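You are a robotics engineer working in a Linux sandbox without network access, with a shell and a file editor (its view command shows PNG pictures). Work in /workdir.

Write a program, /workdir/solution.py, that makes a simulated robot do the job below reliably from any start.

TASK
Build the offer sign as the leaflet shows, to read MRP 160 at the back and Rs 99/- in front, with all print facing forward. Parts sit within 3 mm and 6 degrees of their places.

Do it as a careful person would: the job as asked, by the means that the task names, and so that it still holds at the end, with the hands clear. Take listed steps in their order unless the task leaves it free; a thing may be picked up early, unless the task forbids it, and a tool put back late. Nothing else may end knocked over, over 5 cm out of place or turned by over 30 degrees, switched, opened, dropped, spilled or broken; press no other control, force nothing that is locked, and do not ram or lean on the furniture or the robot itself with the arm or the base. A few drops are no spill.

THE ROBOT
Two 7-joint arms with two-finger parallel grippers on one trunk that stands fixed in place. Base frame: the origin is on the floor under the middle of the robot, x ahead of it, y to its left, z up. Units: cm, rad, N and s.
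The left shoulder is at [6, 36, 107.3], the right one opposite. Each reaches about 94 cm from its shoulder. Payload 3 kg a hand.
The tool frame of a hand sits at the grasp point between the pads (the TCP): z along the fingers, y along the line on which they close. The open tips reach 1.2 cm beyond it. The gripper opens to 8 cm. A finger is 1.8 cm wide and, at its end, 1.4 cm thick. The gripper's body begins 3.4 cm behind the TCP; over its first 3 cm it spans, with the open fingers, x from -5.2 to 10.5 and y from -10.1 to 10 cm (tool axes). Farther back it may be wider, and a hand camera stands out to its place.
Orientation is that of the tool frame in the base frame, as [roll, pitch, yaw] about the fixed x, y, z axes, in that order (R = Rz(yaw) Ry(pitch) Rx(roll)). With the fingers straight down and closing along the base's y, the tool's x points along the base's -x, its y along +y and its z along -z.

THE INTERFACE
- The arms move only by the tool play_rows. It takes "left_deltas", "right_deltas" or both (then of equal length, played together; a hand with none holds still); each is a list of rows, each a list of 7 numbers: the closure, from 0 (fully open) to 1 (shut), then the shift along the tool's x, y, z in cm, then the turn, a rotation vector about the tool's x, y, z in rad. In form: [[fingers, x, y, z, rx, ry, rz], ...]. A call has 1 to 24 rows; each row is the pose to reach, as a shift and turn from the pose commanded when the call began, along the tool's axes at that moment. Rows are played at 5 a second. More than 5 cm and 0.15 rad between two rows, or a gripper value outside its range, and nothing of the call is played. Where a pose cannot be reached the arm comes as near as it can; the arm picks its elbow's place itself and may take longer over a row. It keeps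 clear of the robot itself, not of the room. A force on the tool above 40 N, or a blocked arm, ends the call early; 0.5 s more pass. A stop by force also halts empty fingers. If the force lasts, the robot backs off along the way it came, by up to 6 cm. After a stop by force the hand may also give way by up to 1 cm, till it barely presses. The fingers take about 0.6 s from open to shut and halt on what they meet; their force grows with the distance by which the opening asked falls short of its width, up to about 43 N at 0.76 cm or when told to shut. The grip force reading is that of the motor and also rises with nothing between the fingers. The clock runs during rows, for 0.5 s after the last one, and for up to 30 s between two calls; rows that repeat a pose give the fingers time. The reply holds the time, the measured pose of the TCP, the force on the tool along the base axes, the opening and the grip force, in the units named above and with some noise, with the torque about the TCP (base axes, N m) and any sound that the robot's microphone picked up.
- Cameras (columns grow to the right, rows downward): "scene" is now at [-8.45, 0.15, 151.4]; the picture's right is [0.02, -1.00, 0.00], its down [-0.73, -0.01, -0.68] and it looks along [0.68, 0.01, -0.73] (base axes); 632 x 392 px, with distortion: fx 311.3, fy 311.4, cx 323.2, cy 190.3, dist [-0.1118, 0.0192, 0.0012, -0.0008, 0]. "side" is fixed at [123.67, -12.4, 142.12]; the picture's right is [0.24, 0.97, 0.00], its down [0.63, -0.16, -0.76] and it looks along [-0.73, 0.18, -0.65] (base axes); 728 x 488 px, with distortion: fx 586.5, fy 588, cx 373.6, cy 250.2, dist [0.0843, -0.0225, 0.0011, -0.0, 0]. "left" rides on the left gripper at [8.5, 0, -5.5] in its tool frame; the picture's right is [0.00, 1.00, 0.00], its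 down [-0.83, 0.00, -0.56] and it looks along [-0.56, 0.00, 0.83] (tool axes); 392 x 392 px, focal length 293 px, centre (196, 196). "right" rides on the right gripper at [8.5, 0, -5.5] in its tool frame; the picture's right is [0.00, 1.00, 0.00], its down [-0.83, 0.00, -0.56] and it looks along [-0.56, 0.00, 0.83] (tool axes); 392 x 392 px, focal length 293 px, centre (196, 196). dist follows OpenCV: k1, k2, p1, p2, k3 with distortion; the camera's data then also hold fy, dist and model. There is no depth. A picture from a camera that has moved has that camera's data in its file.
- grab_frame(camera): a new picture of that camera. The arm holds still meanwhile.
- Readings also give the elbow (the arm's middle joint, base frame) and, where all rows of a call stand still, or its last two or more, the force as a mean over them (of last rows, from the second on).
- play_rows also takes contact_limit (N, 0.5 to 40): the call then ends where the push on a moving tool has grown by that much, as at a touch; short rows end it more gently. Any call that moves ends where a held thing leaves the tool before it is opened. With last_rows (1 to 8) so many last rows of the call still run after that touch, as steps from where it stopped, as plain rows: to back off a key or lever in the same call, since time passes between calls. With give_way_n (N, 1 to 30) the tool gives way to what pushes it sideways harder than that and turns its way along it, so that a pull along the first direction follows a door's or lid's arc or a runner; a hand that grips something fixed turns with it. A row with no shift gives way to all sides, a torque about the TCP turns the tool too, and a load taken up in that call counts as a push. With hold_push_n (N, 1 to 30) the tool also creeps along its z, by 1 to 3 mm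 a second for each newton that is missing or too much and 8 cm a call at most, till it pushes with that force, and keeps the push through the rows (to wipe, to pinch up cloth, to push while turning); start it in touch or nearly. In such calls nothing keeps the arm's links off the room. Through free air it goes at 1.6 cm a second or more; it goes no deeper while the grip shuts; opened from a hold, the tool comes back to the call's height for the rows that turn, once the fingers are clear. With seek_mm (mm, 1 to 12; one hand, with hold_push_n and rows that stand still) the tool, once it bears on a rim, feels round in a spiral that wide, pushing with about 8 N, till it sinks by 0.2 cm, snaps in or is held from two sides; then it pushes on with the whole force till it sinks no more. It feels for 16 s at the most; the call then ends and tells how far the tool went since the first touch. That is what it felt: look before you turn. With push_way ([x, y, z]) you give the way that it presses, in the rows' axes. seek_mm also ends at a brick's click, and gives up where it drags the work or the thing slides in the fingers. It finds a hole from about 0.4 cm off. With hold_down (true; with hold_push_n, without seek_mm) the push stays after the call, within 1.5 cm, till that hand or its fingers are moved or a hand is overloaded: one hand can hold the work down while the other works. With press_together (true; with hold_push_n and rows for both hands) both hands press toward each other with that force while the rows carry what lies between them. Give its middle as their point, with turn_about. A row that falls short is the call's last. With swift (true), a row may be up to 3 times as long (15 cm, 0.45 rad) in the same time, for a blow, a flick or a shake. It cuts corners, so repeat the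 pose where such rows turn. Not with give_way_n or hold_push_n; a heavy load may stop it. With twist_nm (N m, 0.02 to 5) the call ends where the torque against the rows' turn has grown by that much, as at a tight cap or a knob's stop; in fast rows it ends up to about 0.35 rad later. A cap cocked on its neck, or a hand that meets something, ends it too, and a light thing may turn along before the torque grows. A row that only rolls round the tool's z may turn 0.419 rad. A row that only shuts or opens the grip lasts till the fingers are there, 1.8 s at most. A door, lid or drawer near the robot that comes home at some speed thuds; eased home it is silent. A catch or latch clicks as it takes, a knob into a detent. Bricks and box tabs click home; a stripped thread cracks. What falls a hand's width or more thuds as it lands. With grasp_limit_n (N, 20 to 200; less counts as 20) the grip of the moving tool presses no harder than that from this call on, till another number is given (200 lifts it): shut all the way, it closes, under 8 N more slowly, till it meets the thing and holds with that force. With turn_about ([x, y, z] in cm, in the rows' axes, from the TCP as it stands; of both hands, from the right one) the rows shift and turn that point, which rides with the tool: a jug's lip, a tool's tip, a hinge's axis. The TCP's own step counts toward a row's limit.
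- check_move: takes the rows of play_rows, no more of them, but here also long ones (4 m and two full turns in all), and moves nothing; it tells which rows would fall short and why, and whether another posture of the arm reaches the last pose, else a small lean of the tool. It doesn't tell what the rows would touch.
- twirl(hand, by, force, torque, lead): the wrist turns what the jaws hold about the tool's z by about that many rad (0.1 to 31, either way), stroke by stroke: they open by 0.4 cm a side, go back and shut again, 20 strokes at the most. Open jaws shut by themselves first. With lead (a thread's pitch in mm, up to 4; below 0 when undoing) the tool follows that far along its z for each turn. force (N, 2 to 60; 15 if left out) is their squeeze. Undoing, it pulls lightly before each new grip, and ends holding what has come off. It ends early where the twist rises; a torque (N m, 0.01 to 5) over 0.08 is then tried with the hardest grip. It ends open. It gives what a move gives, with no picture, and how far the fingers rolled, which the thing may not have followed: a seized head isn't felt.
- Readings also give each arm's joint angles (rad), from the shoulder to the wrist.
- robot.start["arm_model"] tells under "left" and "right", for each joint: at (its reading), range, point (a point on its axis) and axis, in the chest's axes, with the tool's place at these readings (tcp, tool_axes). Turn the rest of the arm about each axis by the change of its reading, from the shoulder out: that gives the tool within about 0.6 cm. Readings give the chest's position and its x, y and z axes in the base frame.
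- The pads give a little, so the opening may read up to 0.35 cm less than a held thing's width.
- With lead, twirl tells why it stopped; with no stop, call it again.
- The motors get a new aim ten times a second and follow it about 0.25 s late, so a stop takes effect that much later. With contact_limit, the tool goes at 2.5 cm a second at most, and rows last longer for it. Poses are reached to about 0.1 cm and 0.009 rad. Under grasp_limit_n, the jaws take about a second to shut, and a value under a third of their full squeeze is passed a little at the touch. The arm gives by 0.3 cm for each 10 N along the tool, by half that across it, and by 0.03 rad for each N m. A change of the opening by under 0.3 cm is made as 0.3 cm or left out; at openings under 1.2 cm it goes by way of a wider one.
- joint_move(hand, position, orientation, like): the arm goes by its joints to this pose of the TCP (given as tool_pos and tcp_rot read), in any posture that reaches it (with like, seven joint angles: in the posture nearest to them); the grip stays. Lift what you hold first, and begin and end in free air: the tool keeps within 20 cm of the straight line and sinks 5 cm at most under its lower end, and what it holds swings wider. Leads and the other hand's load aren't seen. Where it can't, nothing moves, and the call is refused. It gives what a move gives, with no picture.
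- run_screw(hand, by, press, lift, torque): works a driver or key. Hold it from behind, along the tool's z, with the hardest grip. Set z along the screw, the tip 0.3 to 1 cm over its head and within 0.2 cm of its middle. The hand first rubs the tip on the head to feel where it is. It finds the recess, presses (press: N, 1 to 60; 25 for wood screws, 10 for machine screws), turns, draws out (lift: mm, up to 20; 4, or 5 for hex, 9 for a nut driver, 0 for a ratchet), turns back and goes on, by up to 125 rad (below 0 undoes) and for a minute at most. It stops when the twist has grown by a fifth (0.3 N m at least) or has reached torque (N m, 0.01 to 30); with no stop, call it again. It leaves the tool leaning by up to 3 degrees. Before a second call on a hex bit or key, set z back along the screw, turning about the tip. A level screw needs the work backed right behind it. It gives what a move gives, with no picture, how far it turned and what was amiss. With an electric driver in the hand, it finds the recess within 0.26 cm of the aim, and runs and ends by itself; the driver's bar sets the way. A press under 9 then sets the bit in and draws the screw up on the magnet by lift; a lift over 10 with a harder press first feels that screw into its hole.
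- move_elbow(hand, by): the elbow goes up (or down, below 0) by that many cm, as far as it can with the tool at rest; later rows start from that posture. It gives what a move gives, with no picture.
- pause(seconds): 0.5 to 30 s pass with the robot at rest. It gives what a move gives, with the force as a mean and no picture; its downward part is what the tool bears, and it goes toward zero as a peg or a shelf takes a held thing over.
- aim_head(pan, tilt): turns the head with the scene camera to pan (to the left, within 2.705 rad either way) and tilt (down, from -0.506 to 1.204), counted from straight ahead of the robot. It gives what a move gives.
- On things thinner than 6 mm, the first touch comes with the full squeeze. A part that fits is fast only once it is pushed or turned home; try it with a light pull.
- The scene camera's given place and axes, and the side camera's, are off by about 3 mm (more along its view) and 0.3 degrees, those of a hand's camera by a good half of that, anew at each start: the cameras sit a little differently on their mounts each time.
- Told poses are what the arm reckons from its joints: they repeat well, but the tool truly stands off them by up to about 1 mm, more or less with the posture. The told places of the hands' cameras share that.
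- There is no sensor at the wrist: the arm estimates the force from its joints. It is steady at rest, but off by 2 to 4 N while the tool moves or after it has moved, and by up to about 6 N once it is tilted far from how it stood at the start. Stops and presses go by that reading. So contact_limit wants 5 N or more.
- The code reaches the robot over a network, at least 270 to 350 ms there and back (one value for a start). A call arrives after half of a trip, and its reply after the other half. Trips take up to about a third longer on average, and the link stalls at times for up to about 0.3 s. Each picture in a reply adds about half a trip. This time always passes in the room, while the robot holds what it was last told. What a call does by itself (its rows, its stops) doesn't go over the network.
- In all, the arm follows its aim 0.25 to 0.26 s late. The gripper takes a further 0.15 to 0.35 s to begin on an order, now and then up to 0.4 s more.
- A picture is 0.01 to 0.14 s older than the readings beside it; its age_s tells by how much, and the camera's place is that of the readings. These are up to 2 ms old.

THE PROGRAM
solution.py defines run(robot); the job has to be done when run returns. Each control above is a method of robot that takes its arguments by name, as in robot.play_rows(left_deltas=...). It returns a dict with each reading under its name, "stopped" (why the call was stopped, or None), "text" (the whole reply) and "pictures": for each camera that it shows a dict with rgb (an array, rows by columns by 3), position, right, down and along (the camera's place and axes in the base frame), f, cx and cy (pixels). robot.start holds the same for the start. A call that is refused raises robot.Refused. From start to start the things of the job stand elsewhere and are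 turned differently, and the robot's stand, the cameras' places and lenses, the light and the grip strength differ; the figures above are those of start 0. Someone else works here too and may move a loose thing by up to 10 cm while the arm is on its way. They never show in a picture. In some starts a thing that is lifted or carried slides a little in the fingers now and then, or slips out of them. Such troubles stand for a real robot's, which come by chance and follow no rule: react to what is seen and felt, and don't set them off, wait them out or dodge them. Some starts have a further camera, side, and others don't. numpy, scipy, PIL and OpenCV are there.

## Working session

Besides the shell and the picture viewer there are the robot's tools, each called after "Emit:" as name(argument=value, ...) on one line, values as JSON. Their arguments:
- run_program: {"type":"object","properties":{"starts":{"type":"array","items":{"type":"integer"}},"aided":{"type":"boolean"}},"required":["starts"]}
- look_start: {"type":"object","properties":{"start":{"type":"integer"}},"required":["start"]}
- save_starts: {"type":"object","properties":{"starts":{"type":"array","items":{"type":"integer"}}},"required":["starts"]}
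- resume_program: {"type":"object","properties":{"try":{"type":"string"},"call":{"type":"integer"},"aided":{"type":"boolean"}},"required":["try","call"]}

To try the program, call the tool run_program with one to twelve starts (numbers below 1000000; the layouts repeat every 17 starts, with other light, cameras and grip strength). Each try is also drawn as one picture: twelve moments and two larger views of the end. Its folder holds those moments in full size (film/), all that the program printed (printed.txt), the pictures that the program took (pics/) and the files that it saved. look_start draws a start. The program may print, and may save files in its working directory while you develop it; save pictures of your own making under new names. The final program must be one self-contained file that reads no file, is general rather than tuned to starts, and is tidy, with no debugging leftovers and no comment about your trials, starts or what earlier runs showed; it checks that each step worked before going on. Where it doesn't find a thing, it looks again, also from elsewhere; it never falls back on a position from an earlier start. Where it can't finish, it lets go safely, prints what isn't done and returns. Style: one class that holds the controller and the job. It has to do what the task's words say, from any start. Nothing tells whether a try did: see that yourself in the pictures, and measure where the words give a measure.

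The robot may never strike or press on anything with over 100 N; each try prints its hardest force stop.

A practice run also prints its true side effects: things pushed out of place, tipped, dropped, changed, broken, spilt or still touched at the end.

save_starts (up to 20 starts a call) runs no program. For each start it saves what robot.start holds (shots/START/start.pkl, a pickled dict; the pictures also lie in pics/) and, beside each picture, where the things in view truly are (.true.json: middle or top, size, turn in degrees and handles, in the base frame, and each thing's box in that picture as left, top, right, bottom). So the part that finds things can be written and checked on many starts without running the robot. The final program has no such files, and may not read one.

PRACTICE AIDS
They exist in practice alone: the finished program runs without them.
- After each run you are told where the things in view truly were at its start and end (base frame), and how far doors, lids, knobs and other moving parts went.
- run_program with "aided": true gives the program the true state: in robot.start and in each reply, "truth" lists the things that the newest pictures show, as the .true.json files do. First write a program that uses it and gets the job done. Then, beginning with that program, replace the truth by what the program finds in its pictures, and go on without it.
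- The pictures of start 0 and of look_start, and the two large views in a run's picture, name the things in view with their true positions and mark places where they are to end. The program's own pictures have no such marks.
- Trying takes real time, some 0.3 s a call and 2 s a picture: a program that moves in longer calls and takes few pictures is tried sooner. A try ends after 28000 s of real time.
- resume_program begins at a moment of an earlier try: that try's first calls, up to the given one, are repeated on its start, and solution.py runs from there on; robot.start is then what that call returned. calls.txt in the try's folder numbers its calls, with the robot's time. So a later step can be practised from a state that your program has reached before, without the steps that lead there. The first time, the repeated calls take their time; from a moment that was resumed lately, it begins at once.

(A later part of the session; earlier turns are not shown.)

```bash
cd /workdir && ls && wc -l src/*.py && cat src/a_geom.py src/b_shapes.py
```

```text
__pycache__
build.py
col.pkl
colplot.py
colstat.py
cover.py
data.py
dev.py
faces.pkl
faces.py
found.pkl
glyph.pkl
kin.py
kin2.py
lib.py
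mont.py
p1.txt
p2.txt
pics
plan1.py
runs
sheet.py
shots
show.py
solution.py
src
start0
t1.py
t2.py
t3.py
t4.py
t5.py
t6.py
up.py
v
worlds.pkl
worlds.py
   87 src/a_geom.py
  119 src/b_shapes.py
  390 src/c_vision.py
  130 src/d_arm.py
  517 src/e_job.py
    8 src/z_dev.py
 1251 total
import itertools
from types import SimpleNamespace

import cv2
import numpy as np
from scipy import ndimage
from scipy.spatial.transform import Rotation

HANDS = ("left", "right")
UP = np.array([0.0, 0.0, 1.0])


def frame(position=(0.0, 0.0, 0.0), turn=(0.0, 0.0, 0.0)):
    """Homogeneous pose from a position and a rotation vector."""
    pose = np.eye(4)
    pose[:3, :3] = cv2.Rodrigues(np.asarray(turn, float))[0]
    pose[:3, 3] = position
    return pose


def upright(x, y, z, yaw):
    return frame((x, y, z), (0.0, 0.0, yaw))


def inverse(pose):
    result = np.eye(4)
    result[:3, :3] = pose[:3, :3].T
    result[:3, 3] = -pose[:3, :3].T @ pose[:3, 3]
    return result


def carry(pose, points):
    return np.asarray(points, float) @ pose[:3, :3].T + pose[:3, 3]


def shifted(pose, shift):
    result = pose.copy()
    result[:3, 3] += shift
    return result


def turn_of(matrix):
    return Rotation.from_matrix(matrix[..., :3, :3]).as_rotvec()


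def yaw_of(pose):
    return float(np.arctan2(pose[1, 0], pose[0, 0]))


def length(vector):
    return np.linalg.norm(vector, axis=-1)


def unit(vector):
    return vector / np.maximum(length(vector), 1e-9)[..., None]


def apart(first, second):
    """Distance and angle between two poses."""
    return float(length(first[:3, 3] - second[:3, 3])), float(length(turn_of(inverse(first) @ second)))


def blend(first, second, share):
    step = inverse(first) @ second
    return first @ frame(step[:3, 3] * share, turn_of(step) * share)


def span(low, high):
    """Box between two corners, as (pose, half sizes)."""
    low, high = np.asarray(low, float), np.asarray(high, float)
    return frame((low + high) / 2), np.abs(high - low) / 2


def box_gaps(poses_a, halves_a, poses_b, halves_b):
    """Lower bound of the distance between pairs of boxes, by separating axes; below 0 they overlap."""
    turn = np.einsum("nki,nkj->nij", poses_a[:, :3, :3], poses_b[:, :3, :3])
    offset = np.einsum("nki,nk->ni", poses_a[:, :3, :3], poses_b[:, :3, 3] - poses_a[:, :3, 3])
    size = np.abs(turn)
    along_a = np.abs(offset) - halves_a - np.einsum("nij,nj->ni", size, halves_b)
    along_b = np.abs(np.einsum("ni,nij->nj", offset, turn)) - halves_b - np.einsum("nij,ni->nj", size, halves_a)
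    one, two = [1, 2, 0], [2, 0, 1]
    crossed = (np.abs(offset[:, two, None] * turn[:, one] - offset[:, one, None] * turn[:, two])
               - halves_a[:, one, None] * size[:, two] - halves_a[:, two, None] * size[:, one]
               - halves_b[:, None, one] * size[:, :, two] - halves_b[:, None, two] * size[:, :, one])
    sine = np.sqrt(np.maximum(1 - turn ** 2, 0))
    crossed = np.where(sine > 0.05, crossed / np.maximum(sine, 0.05), -np.inf)
    return np.maximum(np.maximum(along_a.max(1), along_b.max(1)), crossed.max((1, 2)))


def edge_points(points, first, second, radius, crease=1.0):
    """Rows of [axis of the rounding, the normals of both faces, radius, weight where both faces show]."""
    points = np.atleast_2d(points)
    first, second = np.broadcast_to(first, points.shape), np.broadcast_to(second, points.shape)
    core = points - radius * (first + second) / (1 + (first * second).sum(1, keepdims=True))
    return np.column_stack([core, first, second, np.full(len(points), radius), np.full(len(points), crease)])


def spaced(low, high, spacing):
    return np.linspace(low + 0.3, high - 0.3, max(2, round((high - low) / spacing)))


def box_edges(low, high, radius, spacing):
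    rows, axes = [], np.eye(3)
    for along, side_a, side_b in itertools.product(range(3), (-1, 1), (-1, 1)):
        a, b = (along + 1) % 3, (along + 2) % 3
        corner = axes[a] * (high if side_a > 0 else low)[a] + axes[b] * (high if side_b > 0 else low)[b]
        points = corner + np.outer(spaced(low[along], high[along], spacing), axes[along])
        rows.append(edge_points(points, side_a * axes[a], side_b * axes[b], radius, 0.5))
    return np.vstack(rows)


def socket_edges(centre, half):
    rows, axes = [], np.eye(3)
    for across, side in itertools.product((0, 1), (-1, 1)):
        run = spaced(-half[1 - across], half[1 - across], 0.5)
        points = centre + side * half[across] * axes[across] + np.outer(run, axes[1 - across])
        rows.append(edge_points(points, UP, -side * axes[across], 0.1))
    return np.vstack(rows)


def spokes(count, phase=0.0):
    angles = (np.arange(count) + phase) * 2 * np.pi / count
    return np.column_stack([np.cos(angles), np.sin(angles), np.zeros(count)])


def hole_edges(centre, radius):
    return edge_points(centre + radius * spokes(12), UP, -spokes(12), 0.1)


def base_edges():
    back = box_edges((-10, RISER, -2.9), (10, 5.9, 2.9), 0.0, 0.8)
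    front = box_edges((-10, -5.9, -2.9), (10, RISER, -0.9), 0.0, 0.8)
    steps = np.vstack([back, front])
    steps = steps[(np.abs(steps[:, 1] - RISER) > 0.01) | (steps[:, 2] > -0.91)]
    sockets = [socket_edges(np.array([x, y, top]), (1.475, 0.975)) for y, top in ROWS for x in COLUMNS]
    return np.vstack([steps, *sockets, *(hole_edges(np.array([x, HOLE_Y, 2.9]), 0.68) for x in HOLES_X)])


def post_edges():
    rims = [edge_points(0.6 * spokes(20) + end * 4.75 * UP, end * UP, spokes(20), 0.15) for end in (-1, 1)]
    flanks = [edge_points(0.6 / np.cos(np.pi / 8) * spokes(8, 0.5) + z * UP, spokes(8), spokes(8, 1), 0.6, 0.0)
              for z in spaced(-4.75, 4.75, 0.6)]
    return np.vstack(rims + flanks)


def shape(half, edges=None, boxes=None):
    half = np.array(half)
    return SimpleNamespace(half=half, boxes=boxes or [span(-half, half)], edges=edges)


# The base, about its middle: y and top of the back and the front row, x of the sockets, the post holes.
ROWS = ((0.45, 2.9), (-4.25, -0.9))
COLUMNS = (-6.6, -2.2, 2.2, 6.6)
RISER, HOLE_Y, HOLES_X = -1.15, 4.25, (-7.0, 7.0)
BOARD = frame((0, -2.6, 0), (1.08, 0, 0))

SHAPES = {
    "block": shape((1.4, 0.9, 2.3), box_edges((-1.4, -0.9, -2.3), (1.4, 0.9, 2.3), 0.12, 0.4)),
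    "post": shape((0.6, 0.6, 4.75), post_edges()),
    "header": shape((10, 1.2, 3.1), box_edges((-10, -1.2, -3.1), (10, 1.2, 3.1), 0.05, 0.5)),
    "holder": shape((2, 4.2, 1.5), np.vstack([box_edges((-2, -4.2, -1.5), (2, 4.2, 1.5), 0.0, 0.5),
                                              *(hole_edges(np.array([0, y, 1.5]), 0.75) for y in (-2.4, 2.4))])),
    "base": shape((10, 5.9, 2.9), base_edges(),
                  [span((-10, RISER, -2.9), (10, 5.9, 2.9)), span((-10, -5.9, -2.9), (10, RISER, -0.9))]),
    "leaflet": shape((21, 9.65, 13.25), boxes=[(BOARD, np.array([21, 15.0, 0.3])),
                                              span((-21, -9.65, -13.25), (21, 9.65, -12.75))]),
}

# Print as strokes (x1, z1, x2, z2, width) on the front face, about the part's middle.
BARS = {"a": (-0.65, 1.78, 0.65, 1.78), "b": (0.65, 1.78, 0.65, 0.52), "c": (0.65, 0.52, 0.65, -0.74),
        "d": (-0.65, -0.74, 0.65, -0.74), "e": (-0.65, -0.74, -0.65, 0.52), "f": (-0.65, 0.52, -0.65, 1.78),
        "g": (-0.65, 0.52, 0.65, 0.52)}
PRINTS = {digit: [(*BARS[bar], 0.3) for bar in bars]
          for digit, bars in (("0", "abcdef"), ("5", "afgcd"), ("6", "afgcde"), ("8", "abcdefg"), ("9", "abcdfg"))}
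PRINTS.update({
    "1": [(0, 1.78, 0, -0.74, 0.3)],
    "/-": [(-0.85, -0.7, -0.07, 1.72, 0.3), (0.28, 0.35, 0.95, 0.35, 0.3)],
    "MRP": [(-0.5, 0.55, 0.5, 0.55, 1.2)],
    "Rs": [(-0.45, 0.0, -0.45, 1.0, 0.75), (0.5, -0.1, 0.5, 0.5, 0.6)],
    "BLEACH": [(-7.5, 0.9, -1.5, 0.9, 2.8), (1.5, 1.0, 8.5, 1.0, 0.8), (-10, -2.5, 10, -2.5, 2.0)],
})
LABELS = {("block", "red"): ("MRP",), ("block", "green"): ("Rs",), ("block", "white"): ("0", "1", "6", "8"),
          ("block", "yellow"): ("5", "9", "/-"), ("header", "green"): ("BLEACH",)}
HALF_TURNS = [frame(turn=np.pi * axis) for axis in (np.zeros(3), *np.eye(3))]


def thing(kind, pose, colour=None):
    return SimpleNamespace(kind=kind, pose=pose, colour=colour, shape=SHAPES[kind],
                           label="post" if kind == "post" else None,
                           evidence=np.zeros((len(HALF_TURNS), len(LABELS.get((kind, colour), ())))))


def boxes_of(things):
    return [(item.pose @ pose, half) for item in things for pose, half in item.shape.boxes]


def finger_boxes(opening):
    """Both fingers in the tool frame: the pad, the slanted neck and the root."""
    boxes = []
    for side in (-1, 1):
        inner = opening / 2
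        neck = frame((0, side * (inner + 1.62), -1.4), (side * 0.55, 0, 0))
        boxes += [span((-0.9, side * inner, -0.5), (0.9, side * (inner + 1.4), 1.2)),
                  (neck, np.array([1.0, 0.35, 1.05])),
                  span((-1.05, side * (inner + 1.3), -3.4), (1.05, side * (inner + 2.65), -2.1))]
    return boxes
```

```bash
cd /workdir && cat src/c_vision.py
```

```text
def colour_masks(rgb):
    """Pixels by colour, judged against the wood of the table in the same picture."""
    logs = np.log(cv2.GaussianBlur(rgb, (0, 0), 0.7) + 4)
    red, blue, level = logs[..., 0] - logs[..., 1], logs[..., 2] - logs[..., 1], logs[..., 1]
    wood = (red > 0.03) & (red < 0.45) & (blue < -0.18) & (blue > -0.8) & (level > 3)
    for _ in range(2):
        if wood.sum() < 200:
            break
        red, blue, level = (plane - np.median(plane[wood]) for plane in (red, blue, level))
        wood = (np.abs(red) < 0.06) & (np.abs(blue) < 0.1)
    tint = red + 0.58 * blue
    grey = (np.abs(tint) < 0.14) & (blue > 0.16)
    bright = level - 2 * (blue - 0.35) > -0.1
    yellow = (blue < -0.45) & (tint < -0.3) & (red > -0.25) & (level > -1.2)
    masks = {"wood": (np.abs(tint) < 0.14) & (blue < 0.14), "grey": grey, "white": grey & bright,
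             "slate": grey & ~bright, "yellow": yellow, "red": (red > 0.5) & (tint > 0.35),
             "green": (tint < -0.22) & (red < -0.15) & ~yellow}
    return {name: mask.astype(np.float32) for name, mask in masks.items()}


def picture_of(data, camera, fingers=()):
    """A picture free of distortion, with the camera's pose, the colour masks and the fingers in view."""
    lens = np.array([[data["f"], 0, data["cx"] - 0.5], [0, data.get("fy", data["f"]), data["cy"] - 0.5], [0, 0, 1]])
    rgb = np.asarray(data["rgb"], np.float32)
    if data.get("dist") is not None:
        rgb = cv2.undistort(rgb, lens, np.array(data["dist"], float))
    pose = frame(data["position"])
    pose[:3, :3] = Rotation.from_matrix(np.column_stack([data["right"], data["down"], data["along"]])).as_matrix()
    picture = SimpleNamespace(camera=camera, pose=pose, lens=lens, rgb=rgb, masks=colour_masks(rgb),
                              fingers=list(fingers), free=np.ones(rgb.shape[:2], np.float32))
    for box, half in fingers:
        corners = project(picture, carry(box, CORNERS * (half + 0.1)))
        cv2.fillConvexPoly(picture.free, cv2.convexHull(corners.round().astype(np.int32)), 0)
    return picture


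CORNERS = np.array(list(itertools.product((-1, 1), repeat=3)))


def project(picture, points):
    local = carry(inverse(picture.pose), points) @ picture.lens.T
    return local[..., :2] / np.maximum(local[..., 2:], 0.5)


def sample(image, pixels):
    pixels = np.asarray(pixels, np.float32)
    return cv2.remap(image, pixels[..., 0], pixels[..., 1], cv2.INTER_LINEAR, borderMode=cv2.BORDER_REPLICATE)


def in_frame(picture, pixels, border=3):
    return ((pixels > border) & (pixels < np.array(picture.rgb.shape[1::-1]) - 1 - border)).all(-1)


def hidden(eye, points, boxes, grown=0.0):
    """Which points lie behind one of the boxes, seen from the eye."""
    result = np.zeros(points.shape[:-1], bool)
    for pose, half in boxes:
        start = carry(inverse(pose), eye)
        rays = (points - eye) @ pose[:3, :3] + 1e-9
        first, second = (-half - grown - start) / rays, (half + grown - start) / rays
        enter, leave = np.minimum(first, second).max(-1), np.maximum(first, second).min(-1)
        result |= (enter < leave) & (enter < 1) & (leave > 0)
    return result


# The map of the work area: its corner, its cell and its number of cells along x and y.
MAP_CORNER, MAP_CELL, MAP_SIZE = np.array([16.0, -36.0]), 0.25, (352, 352)


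def votes(pictures, colour, height):
    """For each map cell at this height: the share of pictures that show the colour there, and how many see it."""
    cells = np.array([[MAP_CELL, 0, MAP_CORNER[0]], [0, MAP_CELL, MAP_CORNER[1]], [0, 0, height], [0, 0, 1]])
    shown, seen = np.zeros(MAP_SIZE[::-1], np.float32), np.zeros(MAP_SIZE[::-1], np.float32)
    columns, rows = np.arange(MAP_SIZE[0]), np.arange(MAP_SIZE[1])[:, None]
    for picture in pictures:
        warp = picture.lens @ inverse(picture.pose)[:3] @ cells
        ahead = warp[2, 0] * columns + warp[2, 1] * rows + warp[2, 2] > 1
        for total, image in ((shown, picture.masks[colour] * picture.free), (seen, picture.free)):
            total += ahead * cv2.warpPerspective(image, warp, MAP_SIZE, flags=cv2.INTER_LINEAR | cv2.WARP_INVERSE_MAP)
    return shown / np.maximum(seen, 0.5), seen


def table_height(pictures):
    """The height at which the pictures agree best on where the wood is."""
    heights, disagreement = np.arange(60.0, 90.0, 0.5), []
    for height in heights:
        share, seen = votes(pictures, "wood", height)
        weight = np.maximum(seen - 1, 0)
        disagreement.append((share * (1 - share) * weight).sum() / (share * weight).sum())
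    return float(heights[np.argmin(disagreement)])


def stencil(yaw, filled, empty, reach):
    """Filter that gives the mean over the filled rectangles (x1, y1, x2, y2) less that over the empty ones."""
    steps = np.arange(-round(reach / MAP_CELL), round(reach / MAP_CELL) + 1) * MAP_CELL
    x = np.cos(yaw) * steps + np.sin(yaw) * steps[:, None]
    y = np.cos(yaw) * steps[:, None] - np.sin(yaw) * steps
    kernel = np.zeros(x.shape)
    for rectangles, sign in ((filled, 1), (empty, -1)):
        for x1, y1, x2, y2 in rectangles:
            cover = np.clip(np.minimum(np.minimum(x - x1, x2 - x), np.minimum(y - y1, y2 - y)) / MAP_CELL + 0.5, 0, 1)
            kernel += sign * cover / cover.sum() / len(rectangles)
    return kernel.astype(np.float32)


def top_stencil(half_x, half_y, gap=0.15, rim=0.6):
    """Filled and empty rectangles for a flat top that stands free."""
    x, y = half_x + gap, half_y + gap
    return ([(gap - half_x, gap - half_y, half_x - gap, half_y - gap)],
            [(-x, y, x, y + rim), (-x, -y - rim, x, -y), (x, -y, x + rim, y), (-x - rim, -y, -x, y)])


def search(layers, yaws, least, spacing, most, allowed=True):
    """Best places (score, x, y, yaw) for layers of (map, filled, empty), at least the spacing apart."""
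    best, turn = np.full(MAP_SIZE[::-1], -9.0), np.zeros(MAP_SIZE[::-1])
    for yaw in yaws:
        score = np.mean([cv2.filter2D(plane, -1, stencil(yaw, filled, empty, 1.42 * np.abs(filled + empty).max()),
                                      borderType=cv2.BORDER_CONSTANT) for plane, filled, empty in layers], 0)
        turn[score > best] = yaw
        best = np.maximum(best, score)
    found, best = [], np.where(allowed, best, -9.0)
    while len(found) < most and best.max() > least:
        row, column = np.unravel_index(best.argmax(), best.shape)
        found.append((best[row, column], *(MAP_CORNER + MAP_CELL * np.array([column, row])), turn[row, column]))
        cv2.circle(best, (int(column), int(row)), round(spacing / MAP_CELL), -9.0, -1)
    return found


def solid(pictures, colour, height):
    """Map of the cells that nearly all pictures show in this colour."""
    share, seen = votes(pictures, colour, height)
    return (np.clip((share - 0.45) / 0.45, 0, 1) * (seen > 1.5)).astype(np.float32)


def outline(item, picture, others):
    """The visible edge points of a thing: where they are, their pixels, the normals there and their weights."""
    edges, eye = item.shape.edges, carry(inverse(item.pose), picture.pose[:3, 3])
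    sight = unit(eye - edges[:, :3])
    facing = np.column_stack([(edges[:, 3:6] * sight).sum(1), (edges[:, 6:9] * sight).sum(1)]) > 0
    tangent, middle = unit(np.cross(edges[:, 3:6], edges[:, 6:9])), unit(edges[:, 3:6] + edges[:, 6:9])
    aside = unit(np.cross(tangent, sight))
    aside *= np.sign((aside * middle).sum(1, keepdims=True))
    crease = facing.all(1)
    local = edges[:, :3] + edges[:, 9:10] * np.where(crease[:, None], middle, aside)
    weights = np.where(crease, edges[:, 10], 1.0)
    points = carry(item.pose, local)
    pixels = project(picture, points)
    keep = facing.any(1) & (weights > 0) & in_frame(picture, pixels) & (np.abs((tangent * sight).sum(1)) < 0.97)
    keep[keep] = ~(hidden(eye, local[keep], item.shape.boxes, -0.25)
                   | hidden(picture.pose[:3, 3], points[keep], picture.fingers)
                   | hidden(picture.pose[:3, 3], points[keep], others, 0.05))
    run = unit(project(picture, points[keep] + 0.01 * tangent[keep] @ item.pose[:3, :3].T) - pixels[keep])
    return points[keep], pixels[keep], run[:, ::-1] * (1, -1), weights[keep]


def edge_terms(item, pictures, others, pivot, reach):
    """Edge strength across each outline point, and the pixels it moves by per twist of the pivot or the camera."""
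    offsets, terms = np.arange(-reach, reach + 0.25, 0.5), []
    for index, picture in enumerate(pictures):
        points, pixels, normals, weights = outline(item, picture, others)
        if len(points) < 4:
            continue
        line = pixels[:, None] + np.arange(-reach - 1, reach + 1.25, 0.5)[:, None] * normals[:, None]
        run = normals[:, None, ::-1] * (1, -1)
        colours = np.mean([sample(picture.rgb, line + step * run) for step in (-1.5, -0.5, 0.5, 1.5)], 0)
        change = length(colours[:, 4:] + colours[:, 3:-1] - colours[:, 1:-3] - colours[:, :-4]) / 2
        strength = change / (length(colours[:, 2:-2]).mean(1, keepdims=True) + 60)
        local = carry(inverse(picture.pose), points)
        scale = picture.lens[0, 0] / local[:, 2:]
        slope = scale * np.column_stack([normals, -(normals * local[:, :2]).sum(1) / local[:, 2]])
        turned = slope @ picture.pose[:3, :3].T @ pivot[:3, :3]
        terms.append((strength, np.hstack([turned, np.cross(carry(inverse(pivot), points), turned)]),
                      -np.hstack([slope, np.cross(local, slope)]), weights, scale[:, 0], np.full(len(points), index)))
    if not terms:
        return None
    names = ("strength", "by_thing", "by_camera", "weights", "scale", "picture")
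    return SimpleNamespace(offsets=offsets, **{name: np.concatenate(part) for name, part in zip(names, zip(*terms))})


def nearest_edges(terms, width):
    """Offset of the likeliest edge from each outline point, and the weight of that measurement."""
    strength = terms.strength
    inner = strength[:, 1:-1]
    peaks = (inner >= strength[:, :-2]) & (inner > strength[:, 2:]) & (inner > 0.035)
    merit = peaks * np.sqrt(inner) * np.exp(-0.5 * (terms.offsets[1:-1] / width) ** 2)
    rows, best = np.arange(len(inner)), merit.argmax(1) + 1
    before, at, after = strength[rows, best - 1], strength[rows, best], strength[rows, best + 1]
    offsets = terms.offsets[best] + 0.25 * np.clip((after - before) / np.maximum(2 * at - before - after, 1e-6), -1, 1)
    spread = 0.5 + 0.015 * terms.scale
    weights = (merit.max(1) > 0) * terms.weights * np.minimum(at / 0.15, 1) / (1 + (offsets / width) ** 2) ** 2
    return offsets, weights / spread ** 2


def twisted(pose, pivot, twist):
    return pivot @ frame(twist[:3], twist[3:]) @ inverse(pivot) @ pose


def align(item, pictures, others, spread, pivot=None):
    """Fit a thing's pose to the edges in the pictures, within the spread of a twist about the pivot.

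    Returns the share of its outline that then lies on edges; 0 if too little of it shows."""
    start, spread = item.pose, np.array(spread, float)
    pivot = frame(start[:3, 3]) if pivot is None else pivot
    terms = edge_terms(item, pictures, others, pivot, 1)
    if terms is None:
        return 0.0
    reach = int(np.clip(2.5 * np.percentile(length(terms.by_thing * spread), 90), 3, 24))
    terms = edge_terms(item, pictures, others, pivot, reach)
    merit = np.sqrt(np.minimum(terms.strength, 0.4)) * terms.weights[:, None]
    some = np.arange(0, len(merit), len(merit) // 400 + 1)
    random, twist = np.random.default_rng(0), np.zeros(6)
    for scatter in (1.2, 0.5, 0.25, 0.1):
        tries = np.vstack([twist, twist + scatter * spread * random.normal(size=(1500, 6))])
        columns = np.clip(np.rint(2 * (tries @ terms.by_thing[some].T + reach)), 0, 4 * reach).astype(int)
        twist = tries[np.argmax(merit[some, columns].mean(1) - 0.003 * ((tries / spread) ** 2).sum(1))]
    for width in (2.0, 1.5, 1.0, 1.0, 1.0):
        item.pose = twisted(start, pivot, twist)
        terms = edge_terms(item, pictures, others, pivot, 4)
        if terms is None:
            return 0.0
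        offsets, weights = nearest_edges(terms, width)
        weighted = terms.by_thing.T * weights / 4
        twist = twist + np.linalg.solve(weighted @ terms.by_thing + np.diag(spread ** -2),
                                        weighted @ offsets - twist / spread ** 2)
    item.pose = twisted(start, pivot, twist)
    on_edge = (weights > 0) & (np.abs(offsets) < 0.8 + 0.03 * terms.scale)
    return float((on_edge * terms.weights).sum() / max(terms.weights.sum(), 12))


def calibrate(things, pictures):
    """Fit the hand cameras' mounts, the table's height and the things that stand on it together.

    Moves the pictures and the things, and returns the correction of each mount and the rise of the table."""
    count = 13 + 3 * len(things)
    prior = np.array([0.12] * 3 + [0.002] * 3)
    prior = np.concatenate([prior, prior, [3.0], np.tile([3.0, 3.0, 1.0], len(things))]) ** -2
    mounts, total = {hand: np.eye(4) for hand in HANDS}, np.zeros(count)
    sides = np.array([HANDS.index(picture.camera) for picture in pictures])
    for width in (3.0, 3.0, 2.0, 2.0, 1.5, 1.0, 1.0, 1.0):
        normal, pull = np.diag(prior), -prior * total
        for index, item in enumerate(things):
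            others = boxes_of(other for other in things if other is not item)
            terms = edge_terms(item, pictures, others, frame(item.pose[:3, 3]), 7)
            if terms is None:
                continue
            offsets, weights = nearest_edges(terms, width)
            slopes = np.zeros((len(offsets), count))
            for side in (0, 1):
                slopes[:, 6 * side:6 * side + 6] = terms.by_camera * (sides[terms.picture] == side)[:, None]
            slopes[:, [13 + 3 * index, 14 + 3 * index, 12, 15 + 3 * index]] = terms.by_thing[:, [0, 1, 2, 5]]
            normal += slopes.T * weights / 30 @ slopes
            pull += slopes.T * weights / 30 @ offsets
        step = np.linalg.solve(normal, pull)
        total += step
        for hand, twist in zip(HANDS, step[:12].reshape(2, 6)):
            change = frame(twist[:3], twist[3:])
            mounts[hand] = mounts[hand] @ change
            for picture in pictures:
                picture.pose = picture.pose @ change if picture.camera == hand else picture.pose
        for item, (x, y, yaw) in zip(things, step[13:].reshape(-1, 3)):
            item.pose = twisted(item.pose, frame(item.pose[:3, 3]), np.array([x, y, step[12], 0, 0, yaw]))
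    return mounts, float(total[12])


def cells_of(points):
    return (np.asarray(points)[..., :2] - MAP_CORNER) / MAP_CELL


def map_value(plane, points):
    return ndimage.map_coordinates(plane, np.atleast_2d(cells_of(points)).T[::-1], order=0)


def table_maps(pictures, table):
    """How far each cell lies inside the table's outline, and from anything that is not bare wood."""
    share, seen = votes(pictures, "wood", table)
    bare = cv2.morphologyEx(((share > 0.3) & (seen > 0.9)).astype(np.uint8), cv2.MORPH_OPEN, np.ones((7, 7)))
    sure = cv2.morphologyEx(((share > 0.7) & (seen > 1.5)).astype(np.uint8), cv2.MORPH_OPEN, np.ones((7, 7)))
    top = np.zeros_like(bare)
    if sure.any():
        cv2.fillConvexPoly(top, cv2.convexHull(cv2.findNonZero(sure)), 1)
    return [ndimage.distance_transform_edt(np.pad(plane, 1))[1:-1, 1:-1] * MAP_CELL for plane in (top, bare & top)]


def gap_between(first, second):
    """Least gap between two lists of boxes."""
    pairs = [(*a, *b) for a in first for b in second]
    return box_gaps(*(np.array(column) for column in zip(*pairs))).min() if pairs else np.inf


def find_base(pictures, table):
    upper = [[(x1, y1 + 2.375, x2, y2 + 2.375) for x1, y1, x2, y2 in part] for part in top_stencil(10, 3.525, 0.4, 1.2)]
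    layers = [(solid(pictures, "slate", table + 5.8), *upper),
              (solid(pictures, "slate", table + 2.0), *top_stencil(10, 5.9, 0.4, 1.2))]
    fits = []
    for _, x, y, yaw in search(layers, np.radians(np.arange(0, 360, 5)), 0.3, 8.0, 2):
        for turn in (0, np.pi):
            base = thing("base", upright(x, y, table + 2.9, yaw + turn))
            fits.append((align(base, pictures, [], (0.5, 0.5, 0.8, 0.002, 0.002, 0.04)), base))
    quality, base = max(fits, key=lambda fit: fit[0], default=(0, None))
    return base if quality > 0.3 else None


def find_leaflet(pictures, table, inside, bare):
    covered = np.where(bare > 0, -1, inside > 0).astype(np.float32)
    around = [(-20.5, -2.5, 20.5, -0.3)] * 2 + [(-23.5, 0, -21.3, 6), (21.3, 0, 23.5, 6)]
    layers = [(covered, [(-20.7, 0.3, 20.7, 2.5), (-20.7, 2.5, 20.7, 16)], around),
              (votes(pictures, "white", table + 1.0)[0], [(-20.7, 0.3, 20.7, 1.2)], [])]
    for _, x, y, yaw in search(layers, np.radians(np.arange(0, 360, 2)), 0.75, 10.0, 1):
        return thing("leaflet", upright(x, y, table + 13.25, yaw) @ frame((0, 9.65, 0)))
    return None


def find_parts(pictures, kind, colour, rests, floors, allowed, known):
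    """Parts of one kind and colour that rest in one of these attitudes on one of these heights, best first."""
    places = []
    for rest, floor in itertools.product(rests, floors):
        half = np.abs(rest[:3, :3]) @ SHAPES[kind].half
        layer = (solid(pictures, colour, floor + 2 * half[2]), *top_stencil(*half[:2]))
        yaws = np.arange(0, np.pi, min(0.13, 0.3 / half[:2].max())) if half[0] != half[1] else [0.0]
        places += [(score, upright(x, y, floor + half[2], yaw) @ rest)
                   for score, x, y, yaw in search([layer], yaws, 0.35, 1.5 * half[:2].min(), 10, allowed)]
    found = []
    for score, pose in sorted(places, key=lambda place: -place[0]):
        part = thing(kind, pose, colour)
        if gap_between(boxes_of([part]), boxes_of(known + found)) < -0.4:
            continue
        spread = (0.2, 0.2, 0.05, 0.002, 0.002, 0.2 / part.shape.half[:2].max())
        part.quality = align(part, pictures, boxes_of(known + found), spread)
        part.score = score
        found += [part] if part.quality > 0.3 else []
    return found


def find_holder(pictures, posts, table, others):
    """The holder under these posts, or None; with a single post it may lie to any side."""
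    fits = []
    for post in posts:
        foot = post.pose[:2, 3]
        mates = [mate.pose[:2, 3] - foot for mate in posts if abs(length(mate.pose[:2, 3] - foot) - 4.8) < 0.6]
        for way in mates or spokes(16)[:, :2]:
            holder = thing("holder", upright(*(foot + 2.4 * unit(way)), table + 1.5, np.arctan2(-way[0], way[1])))
            spread = (0.1, 0.1, 0.05, 0.002, 0.002, 0.12)
            fits.append((align(holder, pictures, others, spread, post.pose), holder))
    quality, holder = max(fits, key=lambda fit: fit[0], default=(0, None))
    if holder: holder.quality = quality
    return holder if quality > 0.3 else None


def print_template(label, x, z):
    """Ink of a print on a grid over the face."""
    ink = np.zeros(x.shape, np.float32)
    for x1, z1, x2, z2, width in PRINTS[label]:
        size = np.hypot(x2 - x1, z2 - z1)
        along = ((x - x1) * (x2 - x1) + (z - z1) * (z2 - z1)) / size
        across = ((x - x1) * (z2 - z1) - (z - z1) * (x2 - x1)) / size
        ink[(np.abs(across) < width / 2) & (np.abs(along - size / 2) < (size + width) / 2)] = 1
    return ink


def print_evidence(part, picture, others):
    """How well each (half turn, label) explains the face that this picture shows, and how well it shows."""
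    labels, half = LABELS[part.kind, part.colour], part.shape.half
    x, z = np.meshgrid(np.arange(0.25 - half[0], half[0] - 0.22, 0.05), np.arange(0.3 - half[2], half[2] - 0.27, 0.05))
    face = np.stack([x, np.full(x.shape, -half[1]), z], -1)
    fits, clarity = np.zeros((len(HALF_TURNS), len(labels))), np.zeros(len(HALF_TURNS))
    for index, turn in enumerate(HALF_TURNS):
        pose = part.pose @ turn
        if unit(carry(inverse(pose), picture.pose[:3, 3]) + (0, half[1], 0))[1] > -0.2:
            continue
        points = carry(pose, face)
        pixels = project(picture, points)
        shown = in_frame(picture, pixels) & ~hidden(picture.pose[:3, 3], points, others + picture.fingers, 0.1)
        if shown.mean() < (0.7 if part.kind == "block" else 0.4):
            continue
        across, down = (np.median((np.diff(pixels, axis=axis) / 0.05).reshape(-1, 2), 0) for axis in (1, 0))
        area = abs(across[0] * down[1] - across[1] * down[0])
        sharp_x, sharp_z = area / length(down), area / length(across)
        level = sample(picture.rgb[..., 1], pixels)[shown]
        plane = np.linalg.qr(np.column_stack([np.ones(len(level)), x[shown], z[shown]]))[0]
        ink = (level - plane @ (plane.T @ level)) / (level.mean() + 15) * (1 if part.colour in ("red", "green") else -1)
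        for column, label in enumerate(labels):
            blurred = cv2.GaussianBlur(print_template(label, x, z), (0, 0), 15 / sharp_x, sigmaY=15 / sharp_z)
            models = np.array([np.roll(blurred, shift, (0, 1))[shown]
                               for shift in itertools.product((-3, -1, 1, 3), (-2, -1, 0, 1, 2))])
            models = unit(models - models @ plane @ plane.T)
            fits[index, column] = (models @ ink).max() / np.sqrt(ink @ ink + 0.05 ** 2 * len(ink))
        clarity[index] = min(sharp_x, sharp_z) * shown.mean()
    return fits, clarity
```

```bash
cd /workdir && cat src/d_arm.py src/z_dev.py
```

```text
CAMERA_PLACE, CAMERA_DIP = np.array([8.5, 0.0, -5.5]), np.radians(55.8)
HAND_BOXES = [span((-2.7, -10.1, -11.5), (2.7, 10.1, -3.4)), span((-5.2, -1.7, -8.3), (-2.7, 1.7, -4.3)),
              span((7.3, -2.1, -8.5), (10.7, 2.1, -4.8)), span((2.7, -2.1, -10.0), (8.0, 2.1, -6.3)),
              span((-5.5, -9.0, -17.0), (5.5, 9.0, -11.5)), span((-5.0, -5.0, -28.0), (5.0, 5.0, -17.0))]
LINK_RADIUS = 6.5


def pointing(position, yaw, pitch=0.0):
    """Tool pose with the fingers down, the camera towards yaw, and pitched about the line of closing."""
    return upright(*position, yaw) @ frame(turn=(np.pi, 0, 0)) @ frame(turn=(0, pitch, 0))


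def viewing(eye, azimuth, dip):
    """Tool pose that puts the hand's camera at the eye, looking along the azimuth and down by the dip."""
    pose = pointing((0, 0, 0), azimuth + np.pi, dip - CAMERA_DIP)
    return shifted(pose, eye - pose[:3, :3] @ CAMERA_PLACE)


def forward(model, joints):
    """Tool poses, and each joint's point and axis, for rows of joint angles."""
    turn, shift = np.tile(np.eye(3), (len(joints), 1, 1)), np.tile(model.chest, (len(joints), 1))
    points, axes = [], []
    for point, axis, angles in zip(model.points, model.axes, (joints - model.at).T[:, :, None, None]):
        points.append(turn @ point + shift)
        axes.append(turn @ axis)
        cross = np.cross(np.eye(3), axis)
        turn = turn @ (np.eye(3) + np.sin(angles) * cross + (1 - np.cos(angles)) * (cross @ cross))
        shift = points[-1] - turn @ point
    poses = np.tile(np.eye(4), (len(joints), 1, 1))
    poses[:, :3, :3], poses[:, :3, 3] = turn @ model.tool[:3, :3], turn @ model.tool[:3, 3] + shift
    return poses, np.stack(points, 1), np.stack(axes, 1)


def postures(model, poses):
    """Joint angles with the elbow up for these tool poses, and their strain: infinite where out of reach."""
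    way = poses[:, :3, 3] - model.chest - model.points[0]
    joints = np.tile([0.0, 0.3, 0.0, 2.0, 0.0, 0.9, 0.0], (len(poses), 1))
    joints[:, 0] = model.axes[0, 2] * np.arctan2(way[:, 1], way[:, 0])
    now, _, axes = forward(model, joints)
    joints[:, 6] = np.arctan2((np.cross(now[:, :3, 0], poses[:, :3, 0]) * axes[:, 6]).sum(1),
                              (now[:, :3, 0] * poses[:, :3, 0]).sum(1))
    free = [0, 1, 3, 4, 5, 6]
    for _ in range(16):
        now, points, axes = forward(model, joints)
        error = np.hstack([(poses - now)[:, :3, 3] / 30, turn_of(poses[:, :3, :3] @ now[:, :3, :3].transpose(0, 2, 1))])
        slopes = np.concatenate([np.cross(axes, now[:, None, :3, 3] - points) / 30, axes], 2)[:, free]
        step = np.linalg.solve(slopes @ slopes.transpose(0, 2, 1) + 1e-3 * np.eye(6), slopes @ error[..., None])[..., 0]
        joints[:, free] += step / np.maximum(1, np.abs(step).max(1, keepdims=True) / 0.4)
        joints[:, 3] = np.maximum(joints[:, 3], 0.58)
    low, high = model.limits.T
    middle = (low[6] + high[6]) / 2
    joints[:, 6] = (joints[:, 6] - middle + np.pi) % (2 * np.pi) + middle - np.pi
    spare = np.minimum(np.minimum(joints - low, high - joints).min(1), joints[:, 5])
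    strain = 2 * np.maximum(0.5 - spare, 0) + 2 * np.maximum(0.9 - joints[:, 3], 0)
    return joints, np.where((length(error) < 0.003) & (spare > 0.12), strain, np.inf)


def link_points(model, joints):
    """Middles of the spheres that cover the arm from the elbow to the wrist."""
    points = forward(model, joints)[1]
    return points[:, 3, None] + np.linspace(0, 1, 7)[:, None] * (points[:, 4] - points[:, 3])[:, None]


def point_gaps(points, boxes):
    """Distance from each point to each box, along a new last axis."""
    poses, halves = (np.array(column) for column in zip(*boxes))
    local = np.einsum("...kj,kji->...ki", points[..., None, :] - poses[:, :3, 3], poses[:, :3, :3])
    return length(np.maximum(np.abs(local) - halves, 0))


def swept_gaps(poses, moving, fixed, enough=2.5):
    """For each pose, the least gap between the boxes that it carries and the fixed boxes."""
    carried = poses[:, None] @ np.array([pose for pose, _ in moving])
    halves, (places, sizes) = np.array([half for _, half in moving]), (np.array(column) for column in zip(*fixed))
    row, box, other = np.nonzero(point_gaps(carried[..., :3, 3], fixed) < length(halves)[:, None] + enough)
    gaps = np.full(len(poses), float(enough))
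    if len(row):
        np.minimum.at(gaps, row, box_gaps(carried[row, box], halves[box], places[other], sizes[other]))
    return gaps


def lean_and_yaw(pose):
    """An attitude as the lean of the fingers from straight down, and the yaw before that lean."""
    axis = np.cross(-UP, pose[:3, 2])
    lean = unit(axis) * np.arctan2(length(axis), -pose[2, 2])
    return lean, yaw_of(frame(turn=-lean) @ pose)


def sweep(first, last, yaw_change, step):
    """Poses on the straight line after the first pose, with this change of yaw on the way."""
    (lean, yaw), end_lean = lean_and_yaw(first), lean_and_yaw(last)[0]
    way = last[:3, 3] - first[:3, 3]
    count = int(np.ceil(max(length(way) / step, (abs(yaw_change) + length(end_lean - lean)) / 0.13, 1e-3)))
    return [frame(first[:3, 3] + share * way, lean + share * (end_lean - lean))
            @ pointing((0, 0, 0), yaw + share * yaw_change) for share in np.arange(1, count + 1) / count]


def straight(first, last, step):
    distance, angle = apart(first, last)
    count = int(np.ceil(max(distance / step, angle / 0.13, 1e-3)))
    return [blend(first, last, share) for share in np.arange(1, count + 1) / count]


def grasps_of(part):
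    """Ways to hold a part where it rests, as (tool pose in the part's frame, width, cost)."""
    half, axes = part.shape.half, part.pose[:3, :3].T
    if part.kind == "post":
        level = spokes(24) @ axes if abs(axes[2, 2]) > 0.8 else unit(np.cross(UP, axes[2])) * np.array([[1], [-1]])
        lines = [(line, 1.2) for line in level]
    else:
        lines = [(side * axis, 2 * size) for axis, size in zip(axes, half) for side in (1, -1)
                 if abs(axis[2]) < 0.5 and size < 3.5]
    grasps = []
    for line, width in lines:
        aside = np.cross(line, axes[np.argmax(np.abs(axes[:, 2]))]) if part.kind != "post" else np.cross(line, UP)
        aside = unit(aside * np.sign(aside @ np.cross(UP, line)))
        down = np.cross(aside, line)
        level = frame(part.pose[:3, 3])
        level[:3, :3] = np.column_stack([aside, line, down])
        long, tall = np.abs(axes @ aside) @ half, np.abs(axes @ down) @ half
        if part.kind == "post":
            long, tall = (0.6, 4.75) if abs(axes[2, 2]) > 0.8 else (4.75, 0.6)
        shifts = (2.6, 0.0) if long > 8 else (0.0, long - 1.0, 1.0 - long) if long > 2 else (0.0,)
        for shift, depth, pitch in itertools.product(shifts, (0.9, 0.45, 0.0), range(-40, 61, 10)):
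            pose = level @ frame((shift, 0, depth - tall), (0, np.radians(pitch), 0))
            cost = (pitch / 20) ** 2 + abs(pitch) / 30 + 0.9 - depth + 0.6 * (shift != shifts[0]) + 0.4 * width
            grasps.append((inverse(part.pose) @ pose, width, cost))
    return grasps


def trace(*args):
    pass


def keep(picture, reply, builder):
    return picture
```

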